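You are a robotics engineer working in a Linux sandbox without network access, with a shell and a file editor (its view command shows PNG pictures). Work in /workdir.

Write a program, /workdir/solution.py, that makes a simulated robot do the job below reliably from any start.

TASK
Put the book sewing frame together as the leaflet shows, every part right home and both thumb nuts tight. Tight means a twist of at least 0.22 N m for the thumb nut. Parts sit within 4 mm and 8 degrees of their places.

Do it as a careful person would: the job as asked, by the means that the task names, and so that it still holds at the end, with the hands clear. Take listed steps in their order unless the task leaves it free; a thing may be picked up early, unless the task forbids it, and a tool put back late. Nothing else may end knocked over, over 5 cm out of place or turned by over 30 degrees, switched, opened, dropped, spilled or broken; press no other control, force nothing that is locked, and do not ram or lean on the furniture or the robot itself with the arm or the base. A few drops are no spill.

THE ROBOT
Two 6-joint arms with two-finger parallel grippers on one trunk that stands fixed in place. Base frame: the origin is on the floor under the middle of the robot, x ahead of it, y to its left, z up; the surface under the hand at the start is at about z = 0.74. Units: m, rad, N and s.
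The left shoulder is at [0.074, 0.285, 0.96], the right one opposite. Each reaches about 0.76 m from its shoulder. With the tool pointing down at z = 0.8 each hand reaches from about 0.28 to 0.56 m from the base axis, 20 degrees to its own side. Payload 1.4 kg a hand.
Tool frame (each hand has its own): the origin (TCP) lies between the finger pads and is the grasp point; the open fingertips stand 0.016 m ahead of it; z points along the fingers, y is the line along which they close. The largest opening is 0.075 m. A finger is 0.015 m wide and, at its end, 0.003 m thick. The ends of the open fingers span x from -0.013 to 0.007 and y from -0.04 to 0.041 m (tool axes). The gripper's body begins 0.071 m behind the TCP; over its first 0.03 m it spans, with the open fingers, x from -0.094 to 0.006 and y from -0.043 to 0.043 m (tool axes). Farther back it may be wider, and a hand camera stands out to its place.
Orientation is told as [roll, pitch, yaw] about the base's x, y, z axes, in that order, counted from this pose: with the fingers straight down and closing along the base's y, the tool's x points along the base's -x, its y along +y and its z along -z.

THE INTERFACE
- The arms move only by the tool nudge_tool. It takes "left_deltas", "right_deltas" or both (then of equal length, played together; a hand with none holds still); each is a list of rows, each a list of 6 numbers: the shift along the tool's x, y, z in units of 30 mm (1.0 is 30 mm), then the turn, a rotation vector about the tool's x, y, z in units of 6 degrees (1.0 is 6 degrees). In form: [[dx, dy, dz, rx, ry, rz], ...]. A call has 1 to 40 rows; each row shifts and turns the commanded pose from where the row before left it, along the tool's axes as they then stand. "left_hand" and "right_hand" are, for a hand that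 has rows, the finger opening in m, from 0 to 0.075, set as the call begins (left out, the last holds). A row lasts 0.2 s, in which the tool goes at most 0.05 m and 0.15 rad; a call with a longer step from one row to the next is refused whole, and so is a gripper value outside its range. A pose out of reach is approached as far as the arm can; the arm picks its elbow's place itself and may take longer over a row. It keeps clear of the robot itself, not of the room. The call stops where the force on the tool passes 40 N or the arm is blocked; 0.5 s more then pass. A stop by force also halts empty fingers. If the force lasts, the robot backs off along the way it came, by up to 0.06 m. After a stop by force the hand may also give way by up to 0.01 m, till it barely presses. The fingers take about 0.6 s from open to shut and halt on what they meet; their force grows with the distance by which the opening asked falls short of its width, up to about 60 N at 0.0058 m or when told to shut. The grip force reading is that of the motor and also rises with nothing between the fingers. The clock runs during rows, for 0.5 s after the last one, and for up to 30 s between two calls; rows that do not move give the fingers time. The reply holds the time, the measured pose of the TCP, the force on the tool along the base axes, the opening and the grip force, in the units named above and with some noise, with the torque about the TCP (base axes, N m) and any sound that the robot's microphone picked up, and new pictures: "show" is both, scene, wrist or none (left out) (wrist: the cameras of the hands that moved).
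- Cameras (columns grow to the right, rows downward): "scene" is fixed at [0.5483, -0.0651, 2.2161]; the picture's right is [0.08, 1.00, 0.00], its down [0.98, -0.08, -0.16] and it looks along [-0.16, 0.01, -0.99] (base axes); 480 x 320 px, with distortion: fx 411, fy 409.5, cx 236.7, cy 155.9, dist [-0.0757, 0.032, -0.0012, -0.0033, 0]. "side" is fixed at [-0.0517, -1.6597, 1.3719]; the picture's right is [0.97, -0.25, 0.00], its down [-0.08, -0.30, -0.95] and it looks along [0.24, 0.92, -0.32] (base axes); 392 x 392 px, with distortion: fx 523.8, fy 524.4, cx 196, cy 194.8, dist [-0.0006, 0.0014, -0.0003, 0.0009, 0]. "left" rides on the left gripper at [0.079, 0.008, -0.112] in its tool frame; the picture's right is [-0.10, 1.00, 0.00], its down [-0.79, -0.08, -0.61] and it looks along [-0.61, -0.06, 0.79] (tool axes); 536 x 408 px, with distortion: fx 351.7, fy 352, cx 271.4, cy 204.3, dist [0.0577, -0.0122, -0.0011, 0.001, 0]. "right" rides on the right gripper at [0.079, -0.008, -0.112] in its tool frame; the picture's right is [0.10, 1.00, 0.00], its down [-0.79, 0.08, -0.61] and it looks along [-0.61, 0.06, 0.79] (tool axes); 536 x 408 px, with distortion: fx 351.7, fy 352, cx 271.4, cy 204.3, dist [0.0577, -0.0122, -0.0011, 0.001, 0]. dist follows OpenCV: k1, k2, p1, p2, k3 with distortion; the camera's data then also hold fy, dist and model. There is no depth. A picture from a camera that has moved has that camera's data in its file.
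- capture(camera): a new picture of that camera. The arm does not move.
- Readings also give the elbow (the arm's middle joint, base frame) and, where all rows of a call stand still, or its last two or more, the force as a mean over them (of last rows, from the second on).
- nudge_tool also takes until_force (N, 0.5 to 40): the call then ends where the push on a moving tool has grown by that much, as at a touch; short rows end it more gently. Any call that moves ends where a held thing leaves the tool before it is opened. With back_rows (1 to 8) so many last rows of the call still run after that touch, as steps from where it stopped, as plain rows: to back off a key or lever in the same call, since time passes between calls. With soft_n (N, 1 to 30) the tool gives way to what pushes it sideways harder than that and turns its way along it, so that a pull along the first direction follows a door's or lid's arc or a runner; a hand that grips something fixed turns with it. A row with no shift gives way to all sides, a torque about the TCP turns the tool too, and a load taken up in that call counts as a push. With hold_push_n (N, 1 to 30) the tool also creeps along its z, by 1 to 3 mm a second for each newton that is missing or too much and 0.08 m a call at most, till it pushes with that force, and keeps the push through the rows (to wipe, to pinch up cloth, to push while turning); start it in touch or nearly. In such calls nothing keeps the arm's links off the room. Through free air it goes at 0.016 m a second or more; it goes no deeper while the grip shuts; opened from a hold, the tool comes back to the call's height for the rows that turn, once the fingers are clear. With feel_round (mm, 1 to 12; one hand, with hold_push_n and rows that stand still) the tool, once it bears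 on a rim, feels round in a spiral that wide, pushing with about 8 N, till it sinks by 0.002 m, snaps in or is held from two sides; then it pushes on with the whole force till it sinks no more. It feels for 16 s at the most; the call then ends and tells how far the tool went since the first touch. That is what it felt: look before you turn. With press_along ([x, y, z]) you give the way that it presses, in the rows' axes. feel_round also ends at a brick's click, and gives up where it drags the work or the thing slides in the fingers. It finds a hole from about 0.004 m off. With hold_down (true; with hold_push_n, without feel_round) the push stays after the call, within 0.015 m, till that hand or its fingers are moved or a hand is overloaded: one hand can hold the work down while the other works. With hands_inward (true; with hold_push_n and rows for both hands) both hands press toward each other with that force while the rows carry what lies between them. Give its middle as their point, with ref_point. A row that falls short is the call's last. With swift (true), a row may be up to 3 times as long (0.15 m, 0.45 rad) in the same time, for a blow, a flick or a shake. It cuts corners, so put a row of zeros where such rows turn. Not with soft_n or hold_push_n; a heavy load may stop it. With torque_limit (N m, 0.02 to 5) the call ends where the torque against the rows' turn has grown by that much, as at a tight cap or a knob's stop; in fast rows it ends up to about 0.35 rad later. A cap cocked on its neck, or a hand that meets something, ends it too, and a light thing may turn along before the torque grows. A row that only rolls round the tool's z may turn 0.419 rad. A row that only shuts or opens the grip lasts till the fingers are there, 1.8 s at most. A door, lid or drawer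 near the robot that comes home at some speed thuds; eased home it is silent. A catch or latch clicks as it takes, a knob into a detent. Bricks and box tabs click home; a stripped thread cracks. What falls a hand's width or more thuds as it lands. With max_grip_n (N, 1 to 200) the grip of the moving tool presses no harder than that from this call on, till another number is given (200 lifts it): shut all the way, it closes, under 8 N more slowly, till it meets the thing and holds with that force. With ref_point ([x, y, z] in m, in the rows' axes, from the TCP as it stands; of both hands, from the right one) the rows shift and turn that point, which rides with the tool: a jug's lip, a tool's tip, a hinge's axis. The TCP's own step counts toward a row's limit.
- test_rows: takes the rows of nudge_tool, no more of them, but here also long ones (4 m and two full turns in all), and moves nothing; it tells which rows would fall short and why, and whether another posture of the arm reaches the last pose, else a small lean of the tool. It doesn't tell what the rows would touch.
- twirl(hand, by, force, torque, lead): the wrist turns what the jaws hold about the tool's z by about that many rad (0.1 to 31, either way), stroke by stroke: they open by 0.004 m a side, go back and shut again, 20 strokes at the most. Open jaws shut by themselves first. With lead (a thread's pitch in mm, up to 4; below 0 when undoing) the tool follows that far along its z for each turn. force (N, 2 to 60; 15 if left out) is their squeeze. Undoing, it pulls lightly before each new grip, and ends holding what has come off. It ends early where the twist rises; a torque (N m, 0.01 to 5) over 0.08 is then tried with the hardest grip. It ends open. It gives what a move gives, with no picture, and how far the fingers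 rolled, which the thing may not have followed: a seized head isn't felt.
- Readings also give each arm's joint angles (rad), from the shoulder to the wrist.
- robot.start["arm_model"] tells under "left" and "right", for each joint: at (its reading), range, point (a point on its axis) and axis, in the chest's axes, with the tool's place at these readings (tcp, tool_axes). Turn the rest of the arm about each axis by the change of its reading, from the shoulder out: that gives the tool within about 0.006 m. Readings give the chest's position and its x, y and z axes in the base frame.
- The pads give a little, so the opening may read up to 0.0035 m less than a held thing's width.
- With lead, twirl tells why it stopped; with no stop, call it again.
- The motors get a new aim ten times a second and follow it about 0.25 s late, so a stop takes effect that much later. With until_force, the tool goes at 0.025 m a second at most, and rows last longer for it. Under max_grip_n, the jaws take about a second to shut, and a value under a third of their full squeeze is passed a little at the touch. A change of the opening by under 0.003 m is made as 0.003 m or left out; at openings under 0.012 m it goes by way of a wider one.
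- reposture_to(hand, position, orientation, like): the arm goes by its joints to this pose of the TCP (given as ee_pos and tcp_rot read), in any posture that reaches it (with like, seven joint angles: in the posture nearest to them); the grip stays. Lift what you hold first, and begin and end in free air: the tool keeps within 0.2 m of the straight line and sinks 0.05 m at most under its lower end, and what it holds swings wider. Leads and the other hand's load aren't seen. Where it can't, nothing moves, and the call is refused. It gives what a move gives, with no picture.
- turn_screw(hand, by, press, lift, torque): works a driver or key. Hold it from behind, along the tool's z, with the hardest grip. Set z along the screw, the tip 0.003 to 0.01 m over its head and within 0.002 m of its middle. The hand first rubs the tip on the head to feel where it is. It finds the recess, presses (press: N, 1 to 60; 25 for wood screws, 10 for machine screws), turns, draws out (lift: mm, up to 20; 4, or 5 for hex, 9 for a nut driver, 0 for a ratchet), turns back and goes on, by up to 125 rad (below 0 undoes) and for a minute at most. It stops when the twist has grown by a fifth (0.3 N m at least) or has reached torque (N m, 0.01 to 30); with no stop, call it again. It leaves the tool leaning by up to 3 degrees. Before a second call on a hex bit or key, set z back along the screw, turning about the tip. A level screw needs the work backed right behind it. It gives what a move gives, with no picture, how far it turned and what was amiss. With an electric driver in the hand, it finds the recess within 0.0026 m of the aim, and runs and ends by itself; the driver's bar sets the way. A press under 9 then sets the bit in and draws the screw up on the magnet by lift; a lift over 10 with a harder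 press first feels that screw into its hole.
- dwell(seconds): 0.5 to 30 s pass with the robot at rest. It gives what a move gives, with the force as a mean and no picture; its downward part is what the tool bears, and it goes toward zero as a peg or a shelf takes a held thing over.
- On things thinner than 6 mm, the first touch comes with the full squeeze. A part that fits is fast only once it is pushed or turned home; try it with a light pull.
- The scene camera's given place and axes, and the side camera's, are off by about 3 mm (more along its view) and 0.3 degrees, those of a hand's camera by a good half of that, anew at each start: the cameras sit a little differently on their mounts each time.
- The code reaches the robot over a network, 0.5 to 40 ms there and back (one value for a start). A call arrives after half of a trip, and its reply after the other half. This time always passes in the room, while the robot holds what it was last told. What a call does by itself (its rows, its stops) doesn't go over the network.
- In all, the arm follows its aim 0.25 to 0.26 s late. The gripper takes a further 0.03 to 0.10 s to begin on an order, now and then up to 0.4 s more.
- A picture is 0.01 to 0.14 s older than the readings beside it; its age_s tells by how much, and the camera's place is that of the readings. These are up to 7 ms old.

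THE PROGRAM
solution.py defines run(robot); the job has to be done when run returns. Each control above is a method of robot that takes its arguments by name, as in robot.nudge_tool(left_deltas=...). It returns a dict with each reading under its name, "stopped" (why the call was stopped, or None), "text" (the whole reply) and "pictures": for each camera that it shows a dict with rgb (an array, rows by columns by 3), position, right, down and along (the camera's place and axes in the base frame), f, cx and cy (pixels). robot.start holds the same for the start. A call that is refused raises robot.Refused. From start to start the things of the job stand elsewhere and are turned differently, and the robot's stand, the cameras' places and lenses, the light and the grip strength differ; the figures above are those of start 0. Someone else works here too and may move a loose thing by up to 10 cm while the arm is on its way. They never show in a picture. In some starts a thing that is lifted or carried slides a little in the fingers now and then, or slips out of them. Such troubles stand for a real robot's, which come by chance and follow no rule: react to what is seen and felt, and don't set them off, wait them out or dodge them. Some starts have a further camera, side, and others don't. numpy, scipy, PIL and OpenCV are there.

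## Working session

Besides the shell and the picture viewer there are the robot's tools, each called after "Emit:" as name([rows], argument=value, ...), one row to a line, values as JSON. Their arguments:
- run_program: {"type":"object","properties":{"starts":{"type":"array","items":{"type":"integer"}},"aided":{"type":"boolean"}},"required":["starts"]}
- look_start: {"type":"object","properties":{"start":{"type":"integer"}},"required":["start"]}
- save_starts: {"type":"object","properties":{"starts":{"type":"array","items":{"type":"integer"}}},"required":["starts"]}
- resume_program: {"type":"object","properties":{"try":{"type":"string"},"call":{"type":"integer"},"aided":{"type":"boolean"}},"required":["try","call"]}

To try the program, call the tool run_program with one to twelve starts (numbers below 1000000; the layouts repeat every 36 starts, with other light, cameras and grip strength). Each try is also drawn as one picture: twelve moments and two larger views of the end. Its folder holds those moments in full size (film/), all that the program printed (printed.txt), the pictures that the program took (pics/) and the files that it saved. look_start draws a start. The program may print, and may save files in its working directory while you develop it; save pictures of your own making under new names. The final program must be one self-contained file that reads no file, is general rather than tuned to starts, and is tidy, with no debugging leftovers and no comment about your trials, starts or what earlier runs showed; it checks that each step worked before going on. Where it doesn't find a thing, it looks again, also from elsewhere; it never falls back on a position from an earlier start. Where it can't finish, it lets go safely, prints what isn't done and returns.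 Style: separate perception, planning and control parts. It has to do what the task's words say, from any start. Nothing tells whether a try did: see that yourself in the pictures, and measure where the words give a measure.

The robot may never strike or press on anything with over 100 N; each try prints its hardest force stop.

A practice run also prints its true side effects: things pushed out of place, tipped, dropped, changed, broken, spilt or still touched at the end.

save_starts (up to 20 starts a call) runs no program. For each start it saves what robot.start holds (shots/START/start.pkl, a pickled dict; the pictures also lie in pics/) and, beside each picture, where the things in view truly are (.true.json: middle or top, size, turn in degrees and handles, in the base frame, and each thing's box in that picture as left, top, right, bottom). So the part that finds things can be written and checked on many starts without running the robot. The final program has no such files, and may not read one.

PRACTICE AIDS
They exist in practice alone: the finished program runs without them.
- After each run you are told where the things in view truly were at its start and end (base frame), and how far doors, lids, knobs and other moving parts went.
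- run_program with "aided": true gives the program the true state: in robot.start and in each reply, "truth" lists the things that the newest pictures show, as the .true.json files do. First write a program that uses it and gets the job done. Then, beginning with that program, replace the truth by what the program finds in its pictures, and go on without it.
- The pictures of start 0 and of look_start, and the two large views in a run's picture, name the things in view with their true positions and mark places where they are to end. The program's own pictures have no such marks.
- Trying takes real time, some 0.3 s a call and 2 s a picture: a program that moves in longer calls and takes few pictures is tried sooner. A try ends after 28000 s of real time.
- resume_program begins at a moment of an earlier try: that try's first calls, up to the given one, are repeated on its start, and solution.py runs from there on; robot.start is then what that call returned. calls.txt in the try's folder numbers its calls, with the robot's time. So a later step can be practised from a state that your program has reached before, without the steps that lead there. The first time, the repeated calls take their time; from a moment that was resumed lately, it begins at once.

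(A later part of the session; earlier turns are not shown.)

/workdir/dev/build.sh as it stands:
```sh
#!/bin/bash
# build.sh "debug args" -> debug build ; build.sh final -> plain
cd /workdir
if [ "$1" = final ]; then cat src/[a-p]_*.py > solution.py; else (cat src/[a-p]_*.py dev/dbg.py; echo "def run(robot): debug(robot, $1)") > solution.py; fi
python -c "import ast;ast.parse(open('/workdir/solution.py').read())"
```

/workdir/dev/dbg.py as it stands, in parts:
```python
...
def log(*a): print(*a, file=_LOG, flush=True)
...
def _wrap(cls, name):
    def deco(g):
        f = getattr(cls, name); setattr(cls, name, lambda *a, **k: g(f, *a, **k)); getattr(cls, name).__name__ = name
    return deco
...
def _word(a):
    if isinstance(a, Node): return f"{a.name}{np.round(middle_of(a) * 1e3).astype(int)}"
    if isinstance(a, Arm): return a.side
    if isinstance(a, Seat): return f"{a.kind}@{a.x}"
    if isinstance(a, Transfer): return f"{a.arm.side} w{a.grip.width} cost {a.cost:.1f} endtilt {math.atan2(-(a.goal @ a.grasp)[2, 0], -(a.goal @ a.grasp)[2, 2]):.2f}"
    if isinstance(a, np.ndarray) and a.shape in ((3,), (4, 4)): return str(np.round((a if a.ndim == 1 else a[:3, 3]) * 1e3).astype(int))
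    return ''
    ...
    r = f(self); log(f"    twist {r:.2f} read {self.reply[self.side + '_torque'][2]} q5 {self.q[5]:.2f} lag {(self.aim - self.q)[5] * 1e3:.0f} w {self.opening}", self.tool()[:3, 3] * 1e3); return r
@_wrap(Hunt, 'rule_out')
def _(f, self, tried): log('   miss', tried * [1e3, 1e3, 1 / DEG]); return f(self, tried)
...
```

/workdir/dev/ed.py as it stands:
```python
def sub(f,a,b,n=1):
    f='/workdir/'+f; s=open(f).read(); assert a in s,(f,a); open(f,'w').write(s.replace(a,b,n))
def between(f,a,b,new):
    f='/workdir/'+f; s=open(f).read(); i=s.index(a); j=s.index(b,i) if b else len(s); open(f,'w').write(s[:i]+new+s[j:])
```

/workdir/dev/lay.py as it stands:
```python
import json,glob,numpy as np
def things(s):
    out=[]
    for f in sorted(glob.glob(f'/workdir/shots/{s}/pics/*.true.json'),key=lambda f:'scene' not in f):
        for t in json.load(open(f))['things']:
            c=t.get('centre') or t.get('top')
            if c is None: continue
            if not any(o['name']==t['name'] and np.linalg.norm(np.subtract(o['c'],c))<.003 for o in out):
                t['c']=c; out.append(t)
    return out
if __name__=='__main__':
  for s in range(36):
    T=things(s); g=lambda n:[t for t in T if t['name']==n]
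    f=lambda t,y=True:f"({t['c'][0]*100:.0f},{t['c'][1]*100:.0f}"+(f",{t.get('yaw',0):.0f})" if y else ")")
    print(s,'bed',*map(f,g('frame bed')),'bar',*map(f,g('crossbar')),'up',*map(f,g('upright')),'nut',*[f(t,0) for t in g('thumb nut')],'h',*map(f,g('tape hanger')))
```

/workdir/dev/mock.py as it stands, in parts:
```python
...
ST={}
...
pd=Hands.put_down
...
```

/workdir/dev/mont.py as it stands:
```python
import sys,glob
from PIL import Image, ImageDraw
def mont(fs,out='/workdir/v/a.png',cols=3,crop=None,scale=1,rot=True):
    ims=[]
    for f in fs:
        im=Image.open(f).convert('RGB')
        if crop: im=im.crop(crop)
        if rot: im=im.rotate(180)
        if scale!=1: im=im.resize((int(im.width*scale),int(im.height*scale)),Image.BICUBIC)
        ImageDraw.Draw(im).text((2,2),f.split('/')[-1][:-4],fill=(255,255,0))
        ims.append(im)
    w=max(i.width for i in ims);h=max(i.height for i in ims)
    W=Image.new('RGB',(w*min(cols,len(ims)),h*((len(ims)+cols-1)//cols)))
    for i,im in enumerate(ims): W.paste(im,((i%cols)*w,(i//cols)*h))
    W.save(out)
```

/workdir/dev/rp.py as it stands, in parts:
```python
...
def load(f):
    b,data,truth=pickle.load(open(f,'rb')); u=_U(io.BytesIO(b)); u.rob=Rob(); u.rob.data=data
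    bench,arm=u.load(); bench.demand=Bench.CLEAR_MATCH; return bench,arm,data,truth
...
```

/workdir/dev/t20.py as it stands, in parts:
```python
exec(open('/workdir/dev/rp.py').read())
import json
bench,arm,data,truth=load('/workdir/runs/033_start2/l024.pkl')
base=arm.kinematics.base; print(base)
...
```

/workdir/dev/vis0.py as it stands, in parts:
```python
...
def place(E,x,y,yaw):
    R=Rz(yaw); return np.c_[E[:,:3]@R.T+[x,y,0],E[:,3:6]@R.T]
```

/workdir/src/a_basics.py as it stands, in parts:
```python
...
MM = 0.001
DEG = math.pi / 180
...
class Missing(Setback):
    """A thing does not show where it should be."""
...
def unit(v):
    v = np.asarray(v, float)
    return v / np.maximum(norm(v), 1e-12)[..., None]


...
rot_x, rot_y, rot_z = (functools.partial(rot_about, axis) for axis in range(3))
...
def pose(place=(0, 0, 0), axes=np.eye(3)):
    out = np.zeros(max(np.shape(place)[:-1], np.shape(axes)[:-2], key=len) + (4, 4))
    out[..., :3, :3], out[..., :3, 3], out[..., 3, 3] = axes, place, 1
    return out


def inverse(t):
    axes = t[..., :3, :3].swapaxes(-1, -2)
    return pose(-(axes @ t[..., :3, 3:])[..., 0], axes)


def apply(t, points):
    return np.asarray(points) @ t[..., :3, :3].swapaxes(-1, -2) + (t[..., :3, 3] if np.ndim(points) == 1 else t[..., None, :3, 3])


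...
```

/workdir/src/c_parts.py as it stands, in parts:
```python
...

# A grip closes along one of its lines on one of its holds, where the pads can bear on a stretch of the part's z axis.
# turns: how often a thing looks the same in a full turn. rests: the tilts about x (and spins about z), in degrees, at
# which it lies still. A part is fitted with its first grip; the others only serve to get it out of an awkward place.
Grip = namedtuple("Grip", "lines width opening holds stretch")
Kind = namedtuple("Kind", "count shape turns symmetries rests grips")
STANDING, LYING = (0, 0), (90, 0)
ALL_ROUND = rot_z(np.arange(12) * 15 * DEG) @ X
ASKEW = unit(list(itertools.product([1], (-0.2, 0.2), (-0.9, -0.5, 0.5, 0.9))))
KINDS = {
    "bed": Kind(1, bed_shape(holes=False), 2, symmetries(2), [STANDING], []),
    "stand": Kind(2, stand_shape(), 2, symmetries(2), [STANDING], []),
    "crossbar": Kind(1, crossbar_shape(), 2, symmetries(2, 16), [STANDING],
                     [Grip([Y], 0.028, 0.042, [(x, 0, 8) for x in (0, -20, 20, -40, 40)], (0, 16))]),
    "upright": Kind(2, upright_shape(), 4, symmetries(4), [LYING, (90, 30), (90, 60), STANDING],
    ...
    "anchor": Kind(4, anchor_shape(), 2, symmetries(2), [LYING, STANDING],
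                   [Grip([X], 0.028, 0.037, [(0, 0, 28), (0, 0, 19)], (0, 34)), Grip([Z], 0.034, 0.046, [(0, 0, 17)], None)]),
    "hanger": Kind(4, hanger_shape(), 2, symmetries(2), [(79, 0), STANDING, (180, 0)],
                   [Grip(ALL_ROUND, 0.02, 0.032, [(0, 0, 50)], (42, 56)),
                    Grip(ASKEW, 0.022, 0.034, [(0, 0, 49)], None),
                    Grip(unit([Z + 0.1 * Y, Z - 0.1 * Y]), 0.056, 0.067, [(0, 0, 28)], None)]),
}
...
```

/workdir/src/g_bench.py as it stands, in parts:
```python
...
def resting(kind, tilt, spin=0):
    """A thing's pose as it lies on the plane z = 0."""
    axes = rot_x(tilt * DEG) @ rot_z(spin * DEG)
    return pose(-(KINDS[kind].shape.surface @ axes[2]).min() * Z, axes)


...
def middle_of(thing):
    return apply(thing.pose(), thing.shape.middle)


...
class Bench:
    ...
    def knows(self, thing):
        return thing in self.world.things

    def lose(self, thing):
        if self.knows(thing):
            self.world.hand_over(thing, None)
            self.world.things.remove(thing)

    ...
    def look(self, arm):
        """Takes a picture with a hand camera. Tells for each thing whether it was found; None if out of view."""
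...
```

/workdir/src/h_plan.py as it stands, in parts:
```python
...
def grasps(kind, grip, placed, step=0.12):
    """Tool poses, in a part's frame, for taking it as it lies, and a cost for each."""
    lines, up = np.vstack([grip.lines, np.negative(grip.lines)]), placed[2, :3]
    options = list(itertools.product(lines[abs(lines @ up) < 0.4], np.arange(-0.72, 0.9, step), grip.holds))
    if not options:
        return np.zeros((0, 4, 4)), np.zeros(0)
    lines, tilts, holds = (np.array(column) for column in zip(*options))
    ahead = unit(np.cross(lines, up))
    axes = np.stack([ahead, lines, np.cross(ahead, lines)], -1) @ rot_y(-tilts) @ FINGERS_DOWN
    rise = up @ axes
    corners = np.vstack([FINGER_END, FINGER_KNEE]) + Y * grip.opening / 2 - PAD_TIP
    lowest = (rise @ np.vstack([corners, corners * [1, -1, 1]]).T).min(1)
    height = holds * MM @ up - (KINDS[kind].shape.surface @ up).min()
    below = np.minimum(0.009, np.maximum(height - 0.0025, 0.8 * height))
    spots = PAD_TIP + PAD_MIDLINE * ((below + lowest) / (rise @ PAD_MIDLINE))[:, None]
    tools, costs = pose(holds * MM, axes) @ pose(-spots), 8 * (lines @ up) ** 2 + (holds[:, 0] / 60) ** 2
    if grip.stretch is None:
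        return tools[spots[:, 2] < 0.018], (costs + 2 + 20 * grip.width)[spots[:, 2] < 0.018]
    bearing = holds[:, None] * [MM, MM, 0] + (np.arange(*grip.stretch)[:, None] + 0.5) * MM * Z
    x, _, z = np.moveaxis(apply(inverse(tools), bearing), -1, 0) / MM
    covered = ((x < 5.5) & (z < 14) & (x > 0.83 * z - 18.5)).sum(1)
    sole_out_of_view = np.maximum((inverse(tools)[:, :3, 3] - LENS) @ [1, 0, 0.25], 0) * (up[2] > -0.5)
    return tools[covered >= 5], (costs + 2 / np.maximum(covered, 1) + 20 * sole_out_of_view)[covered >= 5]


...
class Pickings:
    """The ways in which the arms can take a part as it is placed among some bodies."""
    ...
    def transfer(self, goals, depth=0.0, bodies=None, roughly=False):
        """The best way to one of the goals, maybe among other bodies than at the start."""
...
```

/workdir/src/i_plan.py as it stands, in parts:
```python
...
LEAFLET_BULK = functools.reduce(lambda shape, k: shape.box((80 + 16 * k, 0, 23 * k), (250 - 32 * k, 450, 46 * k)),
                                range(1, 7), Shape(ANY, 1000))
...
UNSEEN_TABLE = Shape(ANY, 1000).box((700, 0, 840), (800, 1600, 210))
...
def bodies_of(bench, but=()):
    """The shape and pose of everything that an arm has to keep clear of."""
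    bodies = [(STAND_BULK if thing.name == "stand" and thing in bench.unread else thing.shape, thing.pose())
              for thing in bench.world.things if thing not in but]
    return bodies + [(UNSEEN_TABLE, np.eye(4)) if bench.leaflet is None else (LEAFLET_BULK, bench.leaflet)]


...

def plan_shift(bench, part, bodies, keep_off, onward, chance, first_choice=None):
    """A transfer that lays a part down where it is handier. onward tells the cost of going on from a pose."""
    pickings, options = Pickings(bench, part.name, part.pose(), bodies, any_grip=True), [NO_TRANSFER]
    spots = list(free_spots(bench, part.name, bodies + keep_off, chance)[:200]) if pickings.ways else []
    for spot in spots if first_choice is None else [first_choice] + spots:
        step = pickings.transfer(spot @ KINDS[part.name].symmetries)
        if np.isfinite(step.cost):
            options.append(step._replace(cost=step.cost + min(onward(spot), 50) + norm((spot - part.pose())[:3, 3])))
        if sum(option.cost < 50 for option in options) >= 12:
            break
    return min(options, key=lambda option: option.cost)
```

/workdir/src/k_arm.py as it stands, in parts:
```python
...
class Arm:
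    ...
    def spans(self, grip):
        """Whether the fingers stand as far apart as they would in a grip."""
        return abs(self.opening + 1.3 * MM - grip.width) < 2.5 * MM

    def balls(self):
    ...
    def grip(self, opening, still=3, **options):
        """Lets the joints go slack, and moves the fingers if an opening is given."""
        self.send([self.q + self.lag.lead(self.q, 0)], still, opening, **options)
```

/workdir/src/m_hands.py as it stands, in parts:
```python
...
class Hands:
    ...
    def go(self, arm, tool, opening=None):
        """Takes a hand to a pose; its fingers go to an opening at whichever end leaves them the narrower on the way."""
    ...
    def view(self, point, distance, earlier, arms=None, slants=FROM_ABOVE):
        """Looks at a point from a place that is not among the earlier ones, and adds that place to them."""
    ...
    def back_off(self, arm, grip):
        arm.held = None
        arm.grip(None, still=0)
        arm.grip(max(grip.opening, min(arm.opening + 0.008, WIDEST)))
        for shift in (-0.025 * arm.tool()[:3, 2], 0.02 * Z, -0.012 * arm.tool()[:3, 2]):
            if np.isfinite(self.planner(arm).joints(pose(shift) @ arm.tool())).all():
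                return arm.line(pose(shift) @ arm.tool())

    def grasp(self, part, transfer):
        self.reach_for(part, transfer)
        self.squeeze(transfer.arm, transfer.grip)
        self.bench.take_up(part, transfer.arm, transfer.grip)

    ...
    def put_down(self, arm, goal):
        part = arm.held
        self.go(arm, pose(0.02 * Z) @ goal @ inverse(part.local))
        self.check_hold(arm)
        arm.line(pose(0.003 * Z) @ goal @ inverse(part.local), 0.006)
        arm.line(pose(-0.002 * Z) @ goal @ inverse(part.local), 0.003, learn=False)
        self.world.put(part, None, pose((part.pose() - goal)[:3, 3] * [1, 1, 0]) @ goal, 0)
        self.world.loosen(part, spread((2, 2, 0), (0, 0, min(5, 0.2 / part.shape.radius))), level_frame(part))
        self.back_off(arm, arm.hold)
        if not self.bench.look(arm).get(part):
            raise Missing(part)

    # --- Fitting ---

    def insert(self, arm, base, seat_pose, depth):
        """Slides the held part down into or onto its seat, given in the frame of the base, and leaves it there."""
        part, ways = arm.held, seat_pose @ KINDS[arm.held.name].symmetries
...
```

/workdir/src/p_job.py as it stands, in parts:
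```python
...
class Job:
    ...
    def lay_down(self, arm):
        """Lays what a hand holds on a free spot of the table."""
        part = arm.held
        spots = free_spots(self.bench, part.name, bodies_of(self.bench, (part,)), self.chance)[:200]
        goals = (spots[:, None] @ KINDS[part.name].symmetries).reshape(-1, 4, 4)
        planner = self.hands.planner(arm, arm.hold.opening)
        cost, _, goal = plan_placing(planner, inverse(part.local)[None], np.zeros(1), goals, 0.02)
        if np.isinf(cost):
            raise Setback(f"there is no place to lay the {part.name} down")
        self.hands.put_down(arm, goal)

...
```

View /workdir/v/a.png

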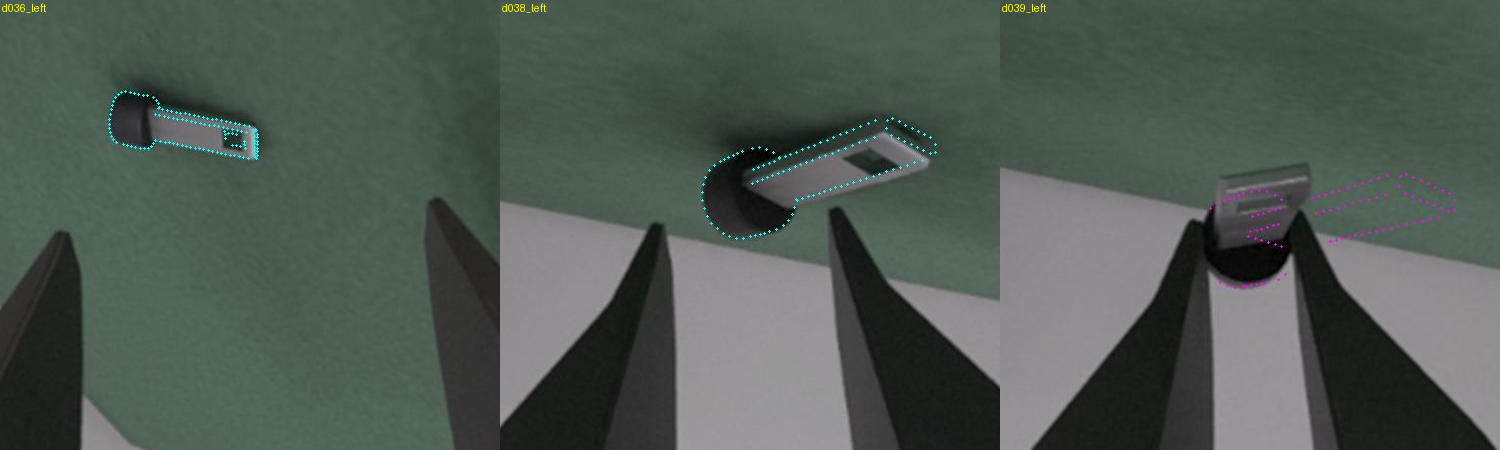

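```bash
cd /workdir && PYTHONPATH=dev python - <<'E'
from ed import *
f='src/c_parts.py'
sub(f,"ASKEW = unit(list(itertools.product([1], (-0.2, 0.2), (-0.9, -0.5, 0.5, 0.9))))\n","""ASKEW, FAR_ASKEW = ([unit(side + way * slope * Z) for side in (X, Y) for way in (1, -1) for slope in slopes]
                    for slopes in ((0.2, 0.55), (0.85, 1.2, 1.6)))
""")
sub(f,"""[(79, 0), STANDING, (180, 0)],
                   [Grip(ALL_ROUND, 0.02, 0.032, [(0, 0, 50)], (42, 56)),
                    Grip(ASKEW, 0.022, 0.034, [(0, 0, 49)], None),
                    Grip(unit([Z + 0.1 * Y, Z - 0.1 * Y]), 0.056, 0.067, [(0, 0, 28)], None)]),""","""[(79, 0), (86, 90), STANDING, (180, 0)],
                   [Grip(ALL_ROUND, 0.02, 0.032, [(0, 0, 50)], (42, 56)),
                    Grip(ASKEW, 0.014, 0.044, [(0, 0, 27)], None), Grip(FAR_ASKEW, 0.014, 0.066, [(0, 0, 28)], None),
                    Grip([Z], 0.056, 0.068, [(0, 0, 28)], None)]),""")
sub(f,"# which it lies still. A part is fitted with its first grip; the others only serve to get it out of an awkward place.",
"# which it lies still. A part is fitted with its first grip. The others, which have no stretch, only serve to get it\n# out of an awkward place, and it may turn in them.")
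f='src/h_plan.py'
sub(f,"""    ahead = unit(np.cross(lines, up))
""","""    ahead = unit(np.cross(lines, up))
    lines = lines if grip.stretch else np.cross(up, ahead)
""")
sub(f,"(costs + 2 + 20 * grip.width)[spots","(costs + 2 + 3 * lines[:, 2] ** 4)[spots")
sub(f,"np.arange(-0.72, 0.9, step)","np.arange(-0.72, 0.93, step)")
f='src/k_arm.py'
sub(f,"        return abs(self.opening + 1.3 * MM - grip.width) < 2.5 * MM\n","""        if grip.stretch is None:
            return 1.2 * MM < self.opening < grip.opening - 5 * MM
        return abs(self.opening + 1.3 * MM - grip.width) < 2.5 * MM
""")
f='src/i_plan.py'
sub(f,"""    return bodies + [(UNSEEN_TABLE, np.eye(4)) if bench.leaflet is None else (LEAFLET_BULK, bench.leaflet)]
""","""    if any(thing.name == "stand" and not bench.knows(thing) for thing in bench.unread):
        bodies.append((UNSEEN_TABLE, np.eye(4)))
    return bodies if bench.leaflet is None else bodies + [(LEAFLET_BULK, bench.leaflet)]
""")
E
cat dev/mock.py | head -60; cat dev/mall.sh
```

```text
"""Plan-only test: the world model itself stands in for the room."""
import sys,time,pickle,os,glob,traceback
sys.path.insert(0,'/workdir/dev')
from lay import things
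for f in sorted(glob.glob('/workdir/src/[a-p]_*.py')): exec(compile(open(f).read(),f,'exec'))
np.set_printoptions(precision=2,suppress=True,linewidth=200)
V='-v' in sys.argv
ST={}
def send(self,aims,still=0,opening=None,**k):
    self.linkage.q=np.array(aims[-1]); self.aim=self.q; ST['t']+=.2*(len(aims)+still)+.5
    if opening is not None: self.opening=opening if opening else ST['w']
    return True
Arm.send=send; Arm.synchronise=lambda s:None; Lag.lead=lambda s,q,c:np.zeros(6); Arm.offset_for=lambda s,*a:0; Linkage.PLAY=np.zeros(6)
Eyes.check_mount=lambda s,p:None
Bench.look=lambda s,a:dict.fromkeys(s.world.things,True)
dp=Arm.dip; Arm.dip=lambda s,p,d:dp(s,p,d if s.held else .0015)
sq=Hands.squeeze
def squeeze(s,arm,grip,force=200): ST['w']=grip.width-.001; sq(s,arm,grip,force)
Hands.squeeze=squeeze
pk=Hands.pick
def pick(s,part,t):
    T=part.pose()@t.grasp; ST['log'].append(f"{part.name[:2]}{t.arm.side[0].upper()}{-T[2,0]:.1f}"+('' if t.grip.stretch else f'w{t.grip.width*1e3:.0f}')+(f'({t.cost:.1f})' if t.cost>3 else '')); pk(s,part,t)
Hands.pick=pick
pd=Hands.put_down
def put_down(s,arm,goal): ST['log'][-1]+='>'; pd(s,arm,goal)
Hands.put_down=put_down
def screw(s,nut,up,arm,grasp,h):
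    ST['log'].append(f"[{arm.side[0]} {grasp[0,2]:.1f} {(h[0]-h[-1])/DEG:.0f}]"); T=pose(apply(up.pose(),NUT_TIGHT*Z),rot_z(h[0]))@grasp; s.go(arm,T@pose(-.02*Z)); arm.line(T); s.back_off(arm,NUT_GRIP)
Hands.screw=screw
rc=Job.recover
class Stop(Exception): pass
def recover(s,t):
    ST['log'].append(f'!!{t}'); ST['n']=ST.get('n',0)+1
    if ST['n']>int(os.environ.get('NR',0)): raise Stop
    rc(s,t)
ft=Job.fit
def fit(s,seat): ST['seat']=seat; ft(s,seat)
Job.fit=fit
def draw(J,f,mark=None):
    b=J.bench; im=np.full((400,720,3),255,np.uint8); P=lambda p:np.round(np.stack([360-500*p[...,1],450-500*p[...,0]],-1)*8).astype(np.int32)
    cv2.fillPoly(im,[P(b.outline)],(200,235,200),16,3)
    cv2.fillPoly(im,[P(apply(b.leaflet,np.array([[0,-.21,0],[0,.21,0],[.18,.21,0],[.18,-.21,0]])))],(180,180,180),16,3)
    cv2.fillPoly(im,[P(np.array([[.163,.43],[.163,-.43],[0,-.43],[0,.43]]))],(90,90,90),16,3)
    col=dict(bed=(140,190,230),stand=(60,80,120),crossbar=(60,140,200),upright=(0,120,255),collar=(160,140,0),nut=(0,0,255),anchor=(0,255,255),hanger=(0,0,0))
    for t in sorted(b.world.things,key=lambda t:middle_of(t)[2]):
        cv2.fillConvexPoly(im,cv2.convexHull(P(apply(t.pose(),t.shape.surface))),col[t.name],16,3)
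        if t is mark: cv2.circle(im,tuple(map(int,P(middle_of(t)))),200,(255,0,255),1,16,3)
    cv2.putText(im,str(ST['s']),(4,24),0,.8,(0,0,0),2); cv2.imwrite(f,im)
def job(s):
    class R: start=pickle.load(open(f'/workdir/shots/{s}/start.pkl','rb'))
    ST.update(s=s,t=0,log=[],n=0,seat=None); t=time.time(); J=Job(R)
    try: J.build(); r='OK'
    except (Setback,Stop) as e: r='FAIL'
    draw(J,f'/workdir/v/m{s}.png',J.parts.get(ST['seat']))
    print(s,r,f"{time.time()-t:.0f}s",*ST['log'][:45],flush=True)
    return J
Job.recover=recover
ex=Planner._explore
def explore(s,*a): ST['log'].append('~'); return ex(s,*a)
Planner._explore=explore
#!/bin/bash
cd /workdir; L=${@:-$(seq 0 35)}
echo $L | tr ' ' '\n' | OMP_NUM_THREADS=1 xargs -P2 -n1 timeout 200 python dev/mock.py > /tmp/m.txt 2>&1; sort -n /tmp/m.txt > /tmp/ms.txt
```

```bash
cd /workdir; grep -c FAR_ASKEW src/c_parts.py; grep -c "stretch is None" src/k_arm.py; sed -n '60,100p' dev/mock.py
```

```text
2
1
Planner._explore=explore
pb=plan_bed
def plan_bed(b,p):
    r=pb(b,p); ST['log'].append(f"{(r-b.bed.pose())[:2,3]} {heading(r@inverse(b.bed.pose())):.1f} {(r@seat_on_bed(STEPS[3][0]))[:2,3]}"); return r
def survey(self):
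    b=self.bench; W=b.world; T=things(ST['s']); g=lambda n:[t for t in T if t['name']==n]
    f=f"/workdir/dev/tables/{ST['s']}.pkl"
    for a in self.hands.arms: self.hands.park(a)
    if os.path.exists(f): b.outline,b.leaflet=pickle.load(open(f,'rb'))
    else: b._find_table(b.eyes.picture('scene',self.bench.eyes.robot.start['pictures']['scene']))
    if ST['s'] in (13,30) and not os.path.exists(f): b.outline=hull([[.2,-.6],[.2,.8],[.9,.8],[.9,-.6]]).astype(float); b.leaflet=pose([.7,.1,.74])
    P=lambda t:pose([*t['c'][:2],.74],rot_z(t['yaw']*DEG)); b.unread=[]
    def add(k,parent,T): n=next(n for n in b.things[k] if not b.knows(n)); return W.put(n,parent,T,spread(.1,.1))
    add('bed',None,P(g('frame bed')[0])); add('crossbar',None,P(g('crossbar')[0]))
    for u in g('upright'):
        o=-1 if u['c'][1]>0 else 1; st=add('stand',None,P(u)@pose([-.0615*o,-.0375,0]))
        for k,l in stand_load(o): add(k,st,l)
    for t in g('thumb nut'): add('nut',None,P(t))
    for t in g('tape hanger'):
        r=resting('hanger',79 if t.get('tilt',79)>30 else 0); add('hanger',None,P(t)@pose(-apply(r,KINDS['hanger'].shape.middle)*[1,1,0])@r)
Job.survey=survey
if __name__=='__main__':
  for s in [int(a) for a in sys.argv[1:] if a.isdigit()]: job(s)
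```

```bash
cd /workdir && PYTHONPATH=dev python - <<'E'
from ed import *
sub('dev/mock.py',"r=resting('hanger',79 if t.get('tilt',79)>30 else 0)","r=resting('hanger',*((86,90) if t.get('tilt',79)>84 or os.environ.get('EDGE') else (79 if t.get('tilt',79)>30 else 0,0)))")
sub('dev/mock.py',"f'w{t.grip.width*1e3:.0f}'","f'w{math.degrees(math.asin(min(1,abs(t.grasp[2,1])))):.0f}'")
E
cat > dev/mh.sh <<'E'
#!/bin/bash
# hanger tokens of the mock results
python - <<'P'
for l in open('/tmp/ms.txt'):
    w=l.split(); print(*w[:3],*[x for x in w[3:] if x.startswith('ha')],l[l.find('!!'):].strip()[:100] if '!!' in l else '')
P
E
chmod +x dev/mh.sh; dev/mall.sh 1 2 6 8 9 14 15 17 20 28 30 31; dev/mh.sh; EDGE=1 dev/mall.sh 0 2 3 4 8 14; dev/mh.sh
```

```text
1 OK 25s haR0.2> haR0.2> haL0.4w79(6.5)> haL0.1> haR-0.5 haR-0.2 haL-0.5 haL-0.6 
2 OK 20s haR0.7w39(6.4)> haR0.6> haL0.8(3.6)> haR-0.5 haR-0.3 haL0.4 haL-0.5 
6 OK 24s haR0.2> haL0.4w39(4.5)> haL0.4> haR0.4 haR-0.5 haL-0.5 haL-0.5 
8 OK 23s haR0.5> haL0.7w56(6.2)> haL0.3> haL-0.4 haL-0.4 haL-0.1 haR-0.3 
9 FAIL 12s haL-0.2> haL0.2> haR-0.1 hanger !!the hanger cannot be taken where it lies
14 OK 14s haR0.8w48(6.3)> haR0.7w56(5.9)> haL0.8w79(8.8)> haR-0.4 haR-0.2 haL-0.5 haR-0.4 
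15 OK 16s haR0.7w28(4.5)> haL0.4> haR-0.4 haR-0.2 haL-0.4 haL-0.5 
17 OK 16s haR0.3(3.6)> haL0.2> haL0.7w48(5.8)> haR-0.3 haL-0.1 haR-0.4 haR-0.4 
20 OK 17s haR0.7w56(6.0)> haR0.4> haL-0.0> haL0.8> haR-0.3 haR-0.2 haL-0.3 haR-0.4 
28 OK 16s haR0.2w79(7.7)> haL0.7w56(6.8)> haR-0.4 haR-0.6 haL-0.5 haL-0.1 
30 OK 14s haR0.0w79(6.5)> haR0.5 haR-0.5 haL-0.3 haL-0.1 
31 FAIL 16s haL0.2> haL0.8w48(5.2)> haR-0.2 haL-0.4 hanger !!the hanger cannot be taken where it lies
0 FAIL 14s hanger !!the hanger cannot be taken where it lies
2 FAIL 13s hanger !!the hanger cannot be taken where it lies
3 FAIL 11s haR-0.5 hanger !!the hanger cannot be taken where it lies
4 FAIL 8s hanger !!the hanger cannot be taken where it lies
8 FAIL 18s hanger !!the hanger cannot be taken where it lies
14 FAIL 11s hanger !!the hanger cannot be taken where it lies
```

```bash
cd /workdir && PYTHONPATH=dev python - <<'E'
from ed import *
f='src/c_parts.py'
sub(f,'Grip = namedtuple("Grip", "lines width opening holds stretch")','Grip = namedtuple("Grip", "lines width opening holds stretch risk", defaults=(None, 0))')
sub(f,"Grip([Z], 0.034, 0.046, [(0, 0, 17)], None)]","Grip([Z], 0.034, 0.046, [(0, 0, 17)])]")
sub(f,"""                    Grip(ASKEW, 0.014, 0.044, [(0, 0, 27)], None), Grip(FAR_ASKEW, 0.014, 0.066, [(0, 0, 28)], None),
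                    Grip([Z], 0.056, 0.068, [(0, 0, 28)], None)]),""","""                    Grip(askew(0.2, 0.55), 0.014, 0.044, [(0, 0, 27)], risk=2),
                    Grip(askew(0.85, 1.2, 1.6), 0.014, 0.066, [(0, 0, 28)], risk=2.3),
                    Grip(askew(0.5, 0.9), 0.022, 0.036, [(0, 0, 47)], risk=3.5),
                    Grip([Z], 0.056, 0.068, [(0, 0, 28)], risk=2.5)]),""")
between(f,"ASKEW, FAR_ASKEW =","KINDS = {","")
sub(f,"# A grip closes along",'''def askew(*slopes):
    """Lines across a part that lean toward its z axis by these slopes."""
    return unit([side + way * slope * Z for side in (X, Y) for way in (1, -1) for slope in slopes])


# A grip closes along''')
f='src/h_plan.py'
sub(f,"(costs + 2 + 3 * lines[:, 2] ** 4)[spots","(costs + grip.risk + 2 * lines[:, 2] ** 4)[spots")
f='src/i_plan.py'
sub(f,"def plan_shift(",'''def ways_to_lay(kind):
    """The poses, against a resting one, at which a part may be let go. A hanger rolls flat by itself from a slant."""
    spec = KINDS[kind]
    slanted = [inverse(resting(kind, *spec.rests[0])) @ resting(kind, 85, spin) for spin in (60, -60) if kind == "hanger"]
    return np.concatenate([way @ spec.symmetries for way in [np.eye(4)] + slanted])


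def plan_shift(''')
sub(f,"step = pickings.transfer(spot @ KINDS[part.name].symmetries)","step = pickings.transfer(spot @ ways_to_lay(part.name))")
sub('src/p_job.py',"goals = (spots[:, None] @ KINDS[part.name].symmetries).reshape(-1, 4, 4)","goals = (spots[:, None] @ ways_to_lay(part.name)).reshape(-1, 4, 4)")
E
sed -n '/^ALL_ROUND/,/^KINDS/p' src/c_parts.py; dev/mall.sh 1 9 14 28 30 31; dev/mh.sh; EDGE=1 dev/mall.sh 0 2 3 4 8 14; dev/mh.sh
```

```text
ALL_ROUND = rot_z(np.arange(12) * 15 * DEG) @ X
KINDS = {
1 OK 20s haR0.2> haR0.2> haL0.4w79(5.9)> haL0.2> haR-0.5 haR-0.2 haL-0.4 haL-0.5 
9 FAIL 13s haL-0.2> haL0.2> haR-0.1 hanger !!the hanger cannot be taken where it lies
14 FAIL 17s haR0.8w48(6.3)> haR0.7w56(5.7)> haL0.8w79(7.0)> haL0.2> haR-0.4 haR-0.2 haL-0.5 haL0.2> haL0.3 hanger !!the hanger cannot be taken where it lies
28 OK 16s haR0.2w79(7.0)> haL0.7w79(6.5)> haR-0.4 haR-0.6 haL-0.5 haL-0.1 
30 OK 14s haR0.0w79(5.9)> haR0.5 haR-0.5 haL-0.3 haL-0.1 
31 OK 17s haL0.2> haL0.2w42(6.6)> haL0.8w48(5.1)> haR-0.2 haL-0.4 haR0.8 haL-0.3 
0 OK 18s haR0.1> haR-0.1> haL0.1> haR-0.5 haR-0.5 haL-0.5 haL-0.6 
2 FAIL 20s haR0.7w86(7.1)> haR0.2(3.2)> haL0.3> haR-0.5 haR0.2> haR0.2> hanger !!the hanger cannot be taken where it lies
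3 OK 14s haR0.1> haR0.2> haL0.3(4.9)> haL0.1> haR-0.5 haR-0.2(3.4) haL-0.6 haL-0.6 
4 FAIL 14s haR-0.2(3.0)> haL0.2(3.3)> haL0.1> haR-0.5 haL0.1> haL-0.5 hanger !!the hanger cannot be taken where it lies
8 FAIL 27s haR0.2> haR0.1> haR0.2> haL0.7w86(6.8)> haL0.3> haL0.7 haL-0.5 haR0.2 haR0.2> hanger !!the hanger cannot be taken where it lies
14 FAIL 17s haR0.7w86(7.9) haR0.6w86(6.2)> haR0.1> haL0.8w86(7.0)> haL0.0> haR-0.5> haR0.2> hanger !!the hanger cannot be taken where it lies
```

```bash
cd /workdir; cat dev/t9.py; dev/mall.sh 9 14; PYTHONPATH=dev python -c "
from mont import mont
mont(['v/m9.png','v/m14.png'],cols=2,rot=False)"
```

```text
import sys; L=[int(a) for a in sys.argv[1:]]; sys.argv=sys.argv[:1]
exec(open('/workdir/dev/mock.py').read())
def why(J,seat):
    b=J.bench; part=J.parts[seat]; k=part.name; bodies=bodies_of(b,(part,))
    print(k,middle_of(part),heading(part.pose())/DEG,'seat',(b.bed.pose()@seat_on_bed(seat))[:3,3])
    for g in KINDS[k].grips:
      tools,costs=grasps(k,g,part.pose())
      for arm in b.arms.values():
        if not len(tools): continue
        P=Planner(arm,b.level,bodies,g.opening); st=staged(part.pose()@tools,(0,LIFT),(APPROACH/2,APPROACH))
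        s=P.strain(st); ok=np.flatnonzero(np.isfinite(s[:,0]))
        for i in sorted(ok,key=lambda i:-P.clearance(np.nan_to_num(arm.linkage.joints(st[i]))).min())[:3]:
            q=arm.linkage.joints(st[i]); print('   ',arm.side[0],g.width,'tilt %.2f'%-st[i,0,2,0],'lean %.2f'%st[i,0,2,1],q[0],s[i].round(1),(P.clearance(np.nan_to_num(q))*1e3).round(),[round(float(plan_placing(P,tools[i:i+1],np.zeros(1),goals_of(b.bed.pose(),seat),seat.depth*MM,r)[0]),1) for r in (1,0)])
for s in L:
    J=job(s)
    if J.undone(): why(J,ST['seat'])
```

View /workdir/v/a.png

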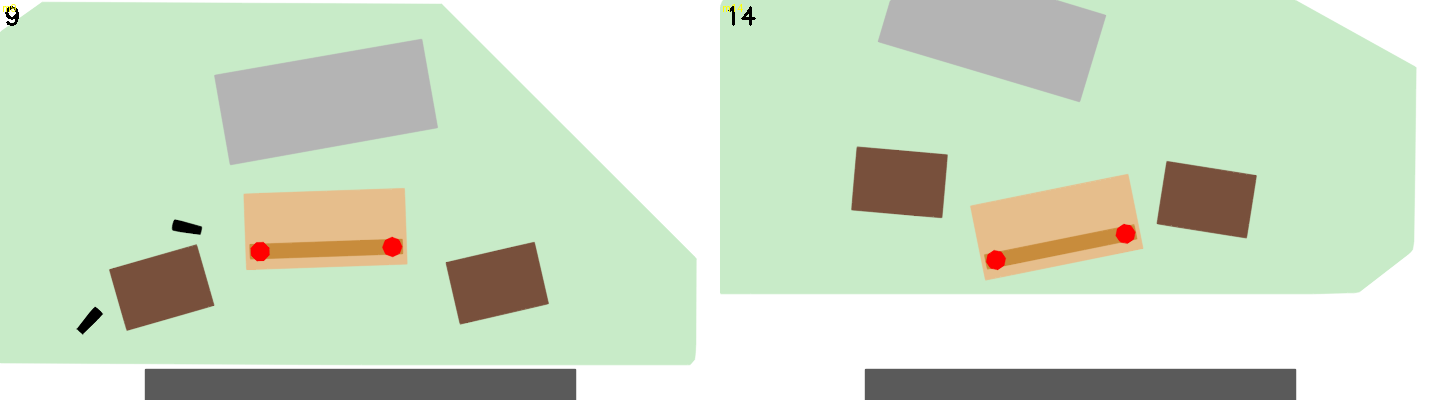

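```bash
cd /workdir && (python dev/t9.py 9 > /tmp/a.txt 2>&1 & python dev/t9.py 14 > /tmp/b.txt 2>&1; wait); cut -c1-170 /tmp/a.txt | awk 'NR<=2 || NR%3==0' | head -16; cut -c1-170 /tmp/b.txt | awk 'NR<=5 || NR%3==0' | head -14
```

```text
9 FAIL 13s [0. 0.] -0.0 [0.4  0.07] haL-0.2> ~ haL0.2> anL0.2 anR0.1 anR0.2 anL0.1 ~ upL0.1 ~ upR0.1 ~ ~ coR0.4 ~ ~ coL0.2 crL0.4 nuL-0.1 [l 0.0 222] nuR0.4 [r 0.2 179] h
hanger [ 0.2  -0.16  0.75] -166.0 seat [0.4  0.04 0.87]
    l 0.02 tilt -0.12 lean -0.25 [-1.2   1.3   0.65  1.34  0.26  0.1 ] [2.6 3.2 inf inf] [-7. -8.  0.  8.] [inf, inf]
    r 0.02 tilt -0.34 lean -0.25 [ 0.36  0.43  2.56  0.39 -0.39  1.62] [1.  0.9 0.6 0.3] [ 0. -3.  7. 16.] [inf, inf]
    l 0.014 tilt 0.74 lean -0.00 [-1.14  0.71  2.05 -0.33  0.51  0.49] [0.  0.  0.  0.1] [-30. -27. -25. -17.] [inf, inf]
    r 0.014 tilt -0.46 lean 0.00 [ 0.23  0.52  2.5   0.38 -0.43  0.99] [0.4 0.3 0.2 0.1] [-6. -1.  9. 18.] [inf, inf]
    l 0.014 tilt -0.56 lean 0.00 [-1.01  1.3   0.85  1.21  0.58 -1.2 ] [1.5 1.5 1.9 2.6] [-2.  6.  1. 11.] [inf, inf]
    r 0.014 tilt -0.46 lean 0.00 [ 0.39  0.63  2.26  0.64 -0.32  0.64] [0. 0. 0. 0.] [-6.  5. 14. 30.] [inf, inf]
    l 0.022 tilt -0.12 lean -0.00 [-1.21  1.18  0.88  1.17  0.09 -0.61] [1.3 1.4 1.5 1.9] [-27. -15. -12.  -9.] [inf, inf]
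    r 0.022 tilt -0.46 lean -0.00 [ 0.32  0.49  2.54  0.3  -0.46  1.13] [0.7 0.7 0.5 0.3] [-7. -7.  2. 11.] [inf, inf]
    l 0.056 tilt -0.56 lean 0.00 [-1.01  1.3   0.85  1.21  0.58 -1.2 ] [1.5 1.5 1.9 2.6] [-3.  5.  0. 11.] [inf, inf]
    r 0.056 tilt -0.35 lean 0.00 [ 0.61  0.61  2.19  0.68 -0.15  0.33] [0. 0. 0. 0.] [-14.   5.   3.  -4.] [inf, inf]
14 FAIL 16s [-0.06  0.  ] -0.3 [0.41 0.04] haR0.8w48(6.3)> haR0.7w56(5.7)> haL0.8w79(7.0)> haL0.2> crL0.2> anL0.4 anR0.4 anR0.3 anL0.3 upL0.6 upR0.4 ~ coR0.4 ~ coL0.4 crL
hanger [0.42 0.33 0.75] 151.33130642183113 seat [0.39 0.12 0.87]
    l 0.02 tilt 0.12 lean 0.26 [ 0.14  0.85  1.51  0.96 -0.22 -1.11] [0. 0. 0. 0.] [ 5. 29. 21. 29.] [inf, inf]
    l 0.02 tilt 0.23 lean 0.26 [ 0.09  0.8   1.58  0.89 -0.32 -1.14] [0. 0. 0. 0.] [ 5. 25. 22. 16.] [inf, inf]
    l 0.02 tilt 0.12 lean -0.26 [0.05 0.82 1.57 1.03 0.02 1.93] [0.8 0.8 0.8 0.9] [ 5. 29. 20. 25.] [inf, inf]
    l 0.014 tilt 0.46 lean 0.00 [-0.03  0.68  1.83  0.76 -0.45 -1.88] [0.7 0.7 0.8 inf] [ 5. 29. 23. 26.] [inf, inf]
    l 0.014 tilt -0.12 lean -0.00 [ 0.1   0.86  1.54  0.86  0.01 -0.06] [0. 0. 0. 0.] [ 5. 32. 25. 39.] [inf, inf]
    l 0.022 tilt 0.24 lean -0.00 [ 0.14  0.66  1.86  0.71 -0.22 -1.92] [0.8 0.8 0.8 inf] [ 5. 28. 23. 29.] [inf, inf]
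    l 0.056 tilt -0.12 lean 0.00 [ 0.03  0.84  1.58  0.83 -0.04  0.38] [0. 0. 0. 0.] [ 5. 31. 24. 38.] [inf, inf]
```

```bash
cd /workdir && PYTHONPATH=dev python - <<'E'
from ed import *
f='src/h_plan.py'
sub(f,"""    lines = lines if grip.stretch else np.cross(up, ahead)
""","")
sub(f,"""    options = list(itertools.product(lines[abs(lines @ up) < 0.4], np.arange(-0.72, 0.93, step), grip.holds))
""","""    lines = lines[abs(lines @ up) < 0.4]
    if grip.stretch is None:
        lines = np.vstack([unit(lines + np.outer(lean - lines @ up, up)) for lean in (0, -0.14, 0.14, -0.28, 0.28)])
    options = list(itertools.product(lines, np.arange(-0.72, 0.93, step), grip.holds))
""")
E
cat > dev/t21.py <<'E'
exec(open('/workdir/dev/rp.py').read())
from lay import things
print(sorted((round(t['c'][0],3),round(t['c'][1],2),t['name'][-3:],round(t.get('yaw',0)),s) for s in range(36) for t in things(s) if t['name'] in('tape hanger','thumb nut','crossbar') and t['c'][0]<0.235))
bench,arm,data,truth=load('/workdir/runs/033_start2/l024.pkl')
r=resting('hanger',79); r=pose(-apply(r,KINDS['hanger'].shape.middle)*[1,1,0])@r
for x in (0.195,0.205,0.215):
  print(x,end=' ')
  for y in (0,0.15,0.3,0.4):
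    s=''
    for yaw in range(0,360,15):
        P=Pickings(bench,'hanger',pose([x,y,.74],rot_z(yaw*DEG))@r,[],True)
        w=min(P.ways,key=lambda w:w[-1].min(),default=None)
        s+='.' if w is None else str([g is w[1] for g in KINDS['hanger'].grips].index(True))
    print(s,'N' if Pickings(bench,'nut',pose([x,y,.74]),[],True).ways else '-',end='  ')
  print()
E
python dev/t21.py
```

```text
[(0.195, -0.16, 'ger', -166, 9), (0.197, 0.36, 'ger', 130, 25), (0.201, -0.27, 'ger', 51, 25), (0.203, 0.28, 'ger', 3, 22), (0.205, -0.21, 'ger', -16, 22), (0.214, 0.21, 'ger', 85, 0), (0.216, -0.1, 'nut', 71, 22), (0.216, 0.19, 'nut', -15, 22)]
0.195 000000000000001111111100 N  000000000000001111111111 N  000000000000001111111111 N  000000000000001111111111 N  
0.205 000000000000000000000000 N  000000000000000000000000 N  000000000000000000001100 N  000000000000000000000000 N  
0.215 000000000000000000000000 N  000000000000000000000000 N  000000000000000000000000 N  000000000000000000000000 N  
```

```bash
cd /workdir && PYTHONPATH=dev python - <<'E'
from ed import *
f='src/m_hands.py'
sub(f,"""        self.back_off(arm, arm.hold)
        if not self.bench.look(arm).get(part):
            raise Missing(part)
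""","""        self.back_off(arm, arm.hold)
        may_have_turned = arm.hold.stretch is None or abs(goal[2, 0]) > 0.3
        if may_have_turned:
            self.bench.lose(part)
        if may_have_turned or not self.bench.look(arm).get(part):
            if not self.view(middle_of(part), 0.2 + 0.7 * part.shape.radius, [], [arm]).get(part):
                raise Missing(part)
""")
sub('dev/mock.py',"def put_down(s,arm,goal): ST['log'][-1]+='>'; pd(s,arm,goal)","""def put_down(s,arm,goal):
    def flat(p):
        z=p.pose()[:3,2]; r=resting('hanger',79)
        if p.name=='hanger': p.local=pose([*middle_of(p)[:2],.74],rot_z(math.atan2(z[0],-z[1])))@pose(-apply(r,p.shape.middle)*[1,1,0])@r
    ST['log'][-1]+='>'; s.bench.lose=flat; pd(s,arm,goal); del s.bench.lose""")
E
dev/mall.sh 1 9 14 28 22 25; dev/mh.sh; EDGE=1 dev/mall.sh 2 4 8 14; dev/mh.sh
```

```text
1 OK 20s haR0.2> haR0.2> haL0.3w58(5.4)> haL0.2> haR-0.5 haR-0.2 haL-0.4 haL-0.5 
9 OK 16s haR-0.2w23(4.5)> haL-0.3> haL0.1> haR-0.1 haR-0.4 haL-0.4 haL-0.5 
14 OK 14s haR0.8w48(6.3)> haR0.6w29(5.5) haL0.8w79(7.0)> haR-0.3 haR-0.5 haL-0.5 haL-0.3 
22 OK 15s haR0.2> haR-0.1> haR-0.4 haR-0.4 haL-0.3 haL-0.5 
25 OK 14s haL-0.3 haL-0.6 haR-0.2 haR0.3> haR-0.5 
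28 OK 16s haR0.2w70(6.3)> haL0.7w79(6.5)> haR-0.4 haR-0.6 haL-0.5 haL-0.1 
2 OK 19s haR0.7w28(5.4)> haR0.2(3.1)> haL0.3> haL0.6w48(4.8) haR-0.4 haR-0.3 haL-0.4 haL-0.3 
4 OK 13s haR-0.2(3.0)> haL0.2(3.3)> haL0.7w28(4.3)> haR-0.4 haL-0.2 haL-0.3 haL-0.6 
8 OK 24s haR0.2> haR0.1> haL0.6w50(6.0)> haL0.7w29(3.9)> haL-0.5 haL-0.5 haR-0.2 haR-0.3 
14 OK 14s haR0.7w41(7.0)> haR0.7w29(4.6)> haL0.8w86(7.0)> haR-0.2 haR-0.3 haL-0.4 haL-0.5 
```

```bash
cd /workdir && PYTHONPATH=dev python - <<'E'
from ed import *
f='dev/dbg.py'
sub(f,"w{a.grip.width} cost","w{a.grip.width} risk {a.grip.risk} askew {math.degrees(math.asin(min(1, abs(a.grasp[2, 1])))):.0f} cost")
sub(f,"@_wrap(Hunt, 'rule_out')","""@_wrap(Arm, 'grip')
def _(f, self, opening, *a, **k):
    f(self, opening, *a, **k)
    if opening == 0 and k.get('max_grip_n') != 8: log('    shut', self.opening, self.reply[self.side + '_finger_force'])
@_wrap(Hunt, 'rule_out')""")
sub('src/c_parts.py',"risk=3.5)","risk=4.5)")
sub('src/c_parts.py',"risk=2.5)","risk=3)")
E
dev/build.sh "stop=3, tries=5"
```

```text
(no output)
```

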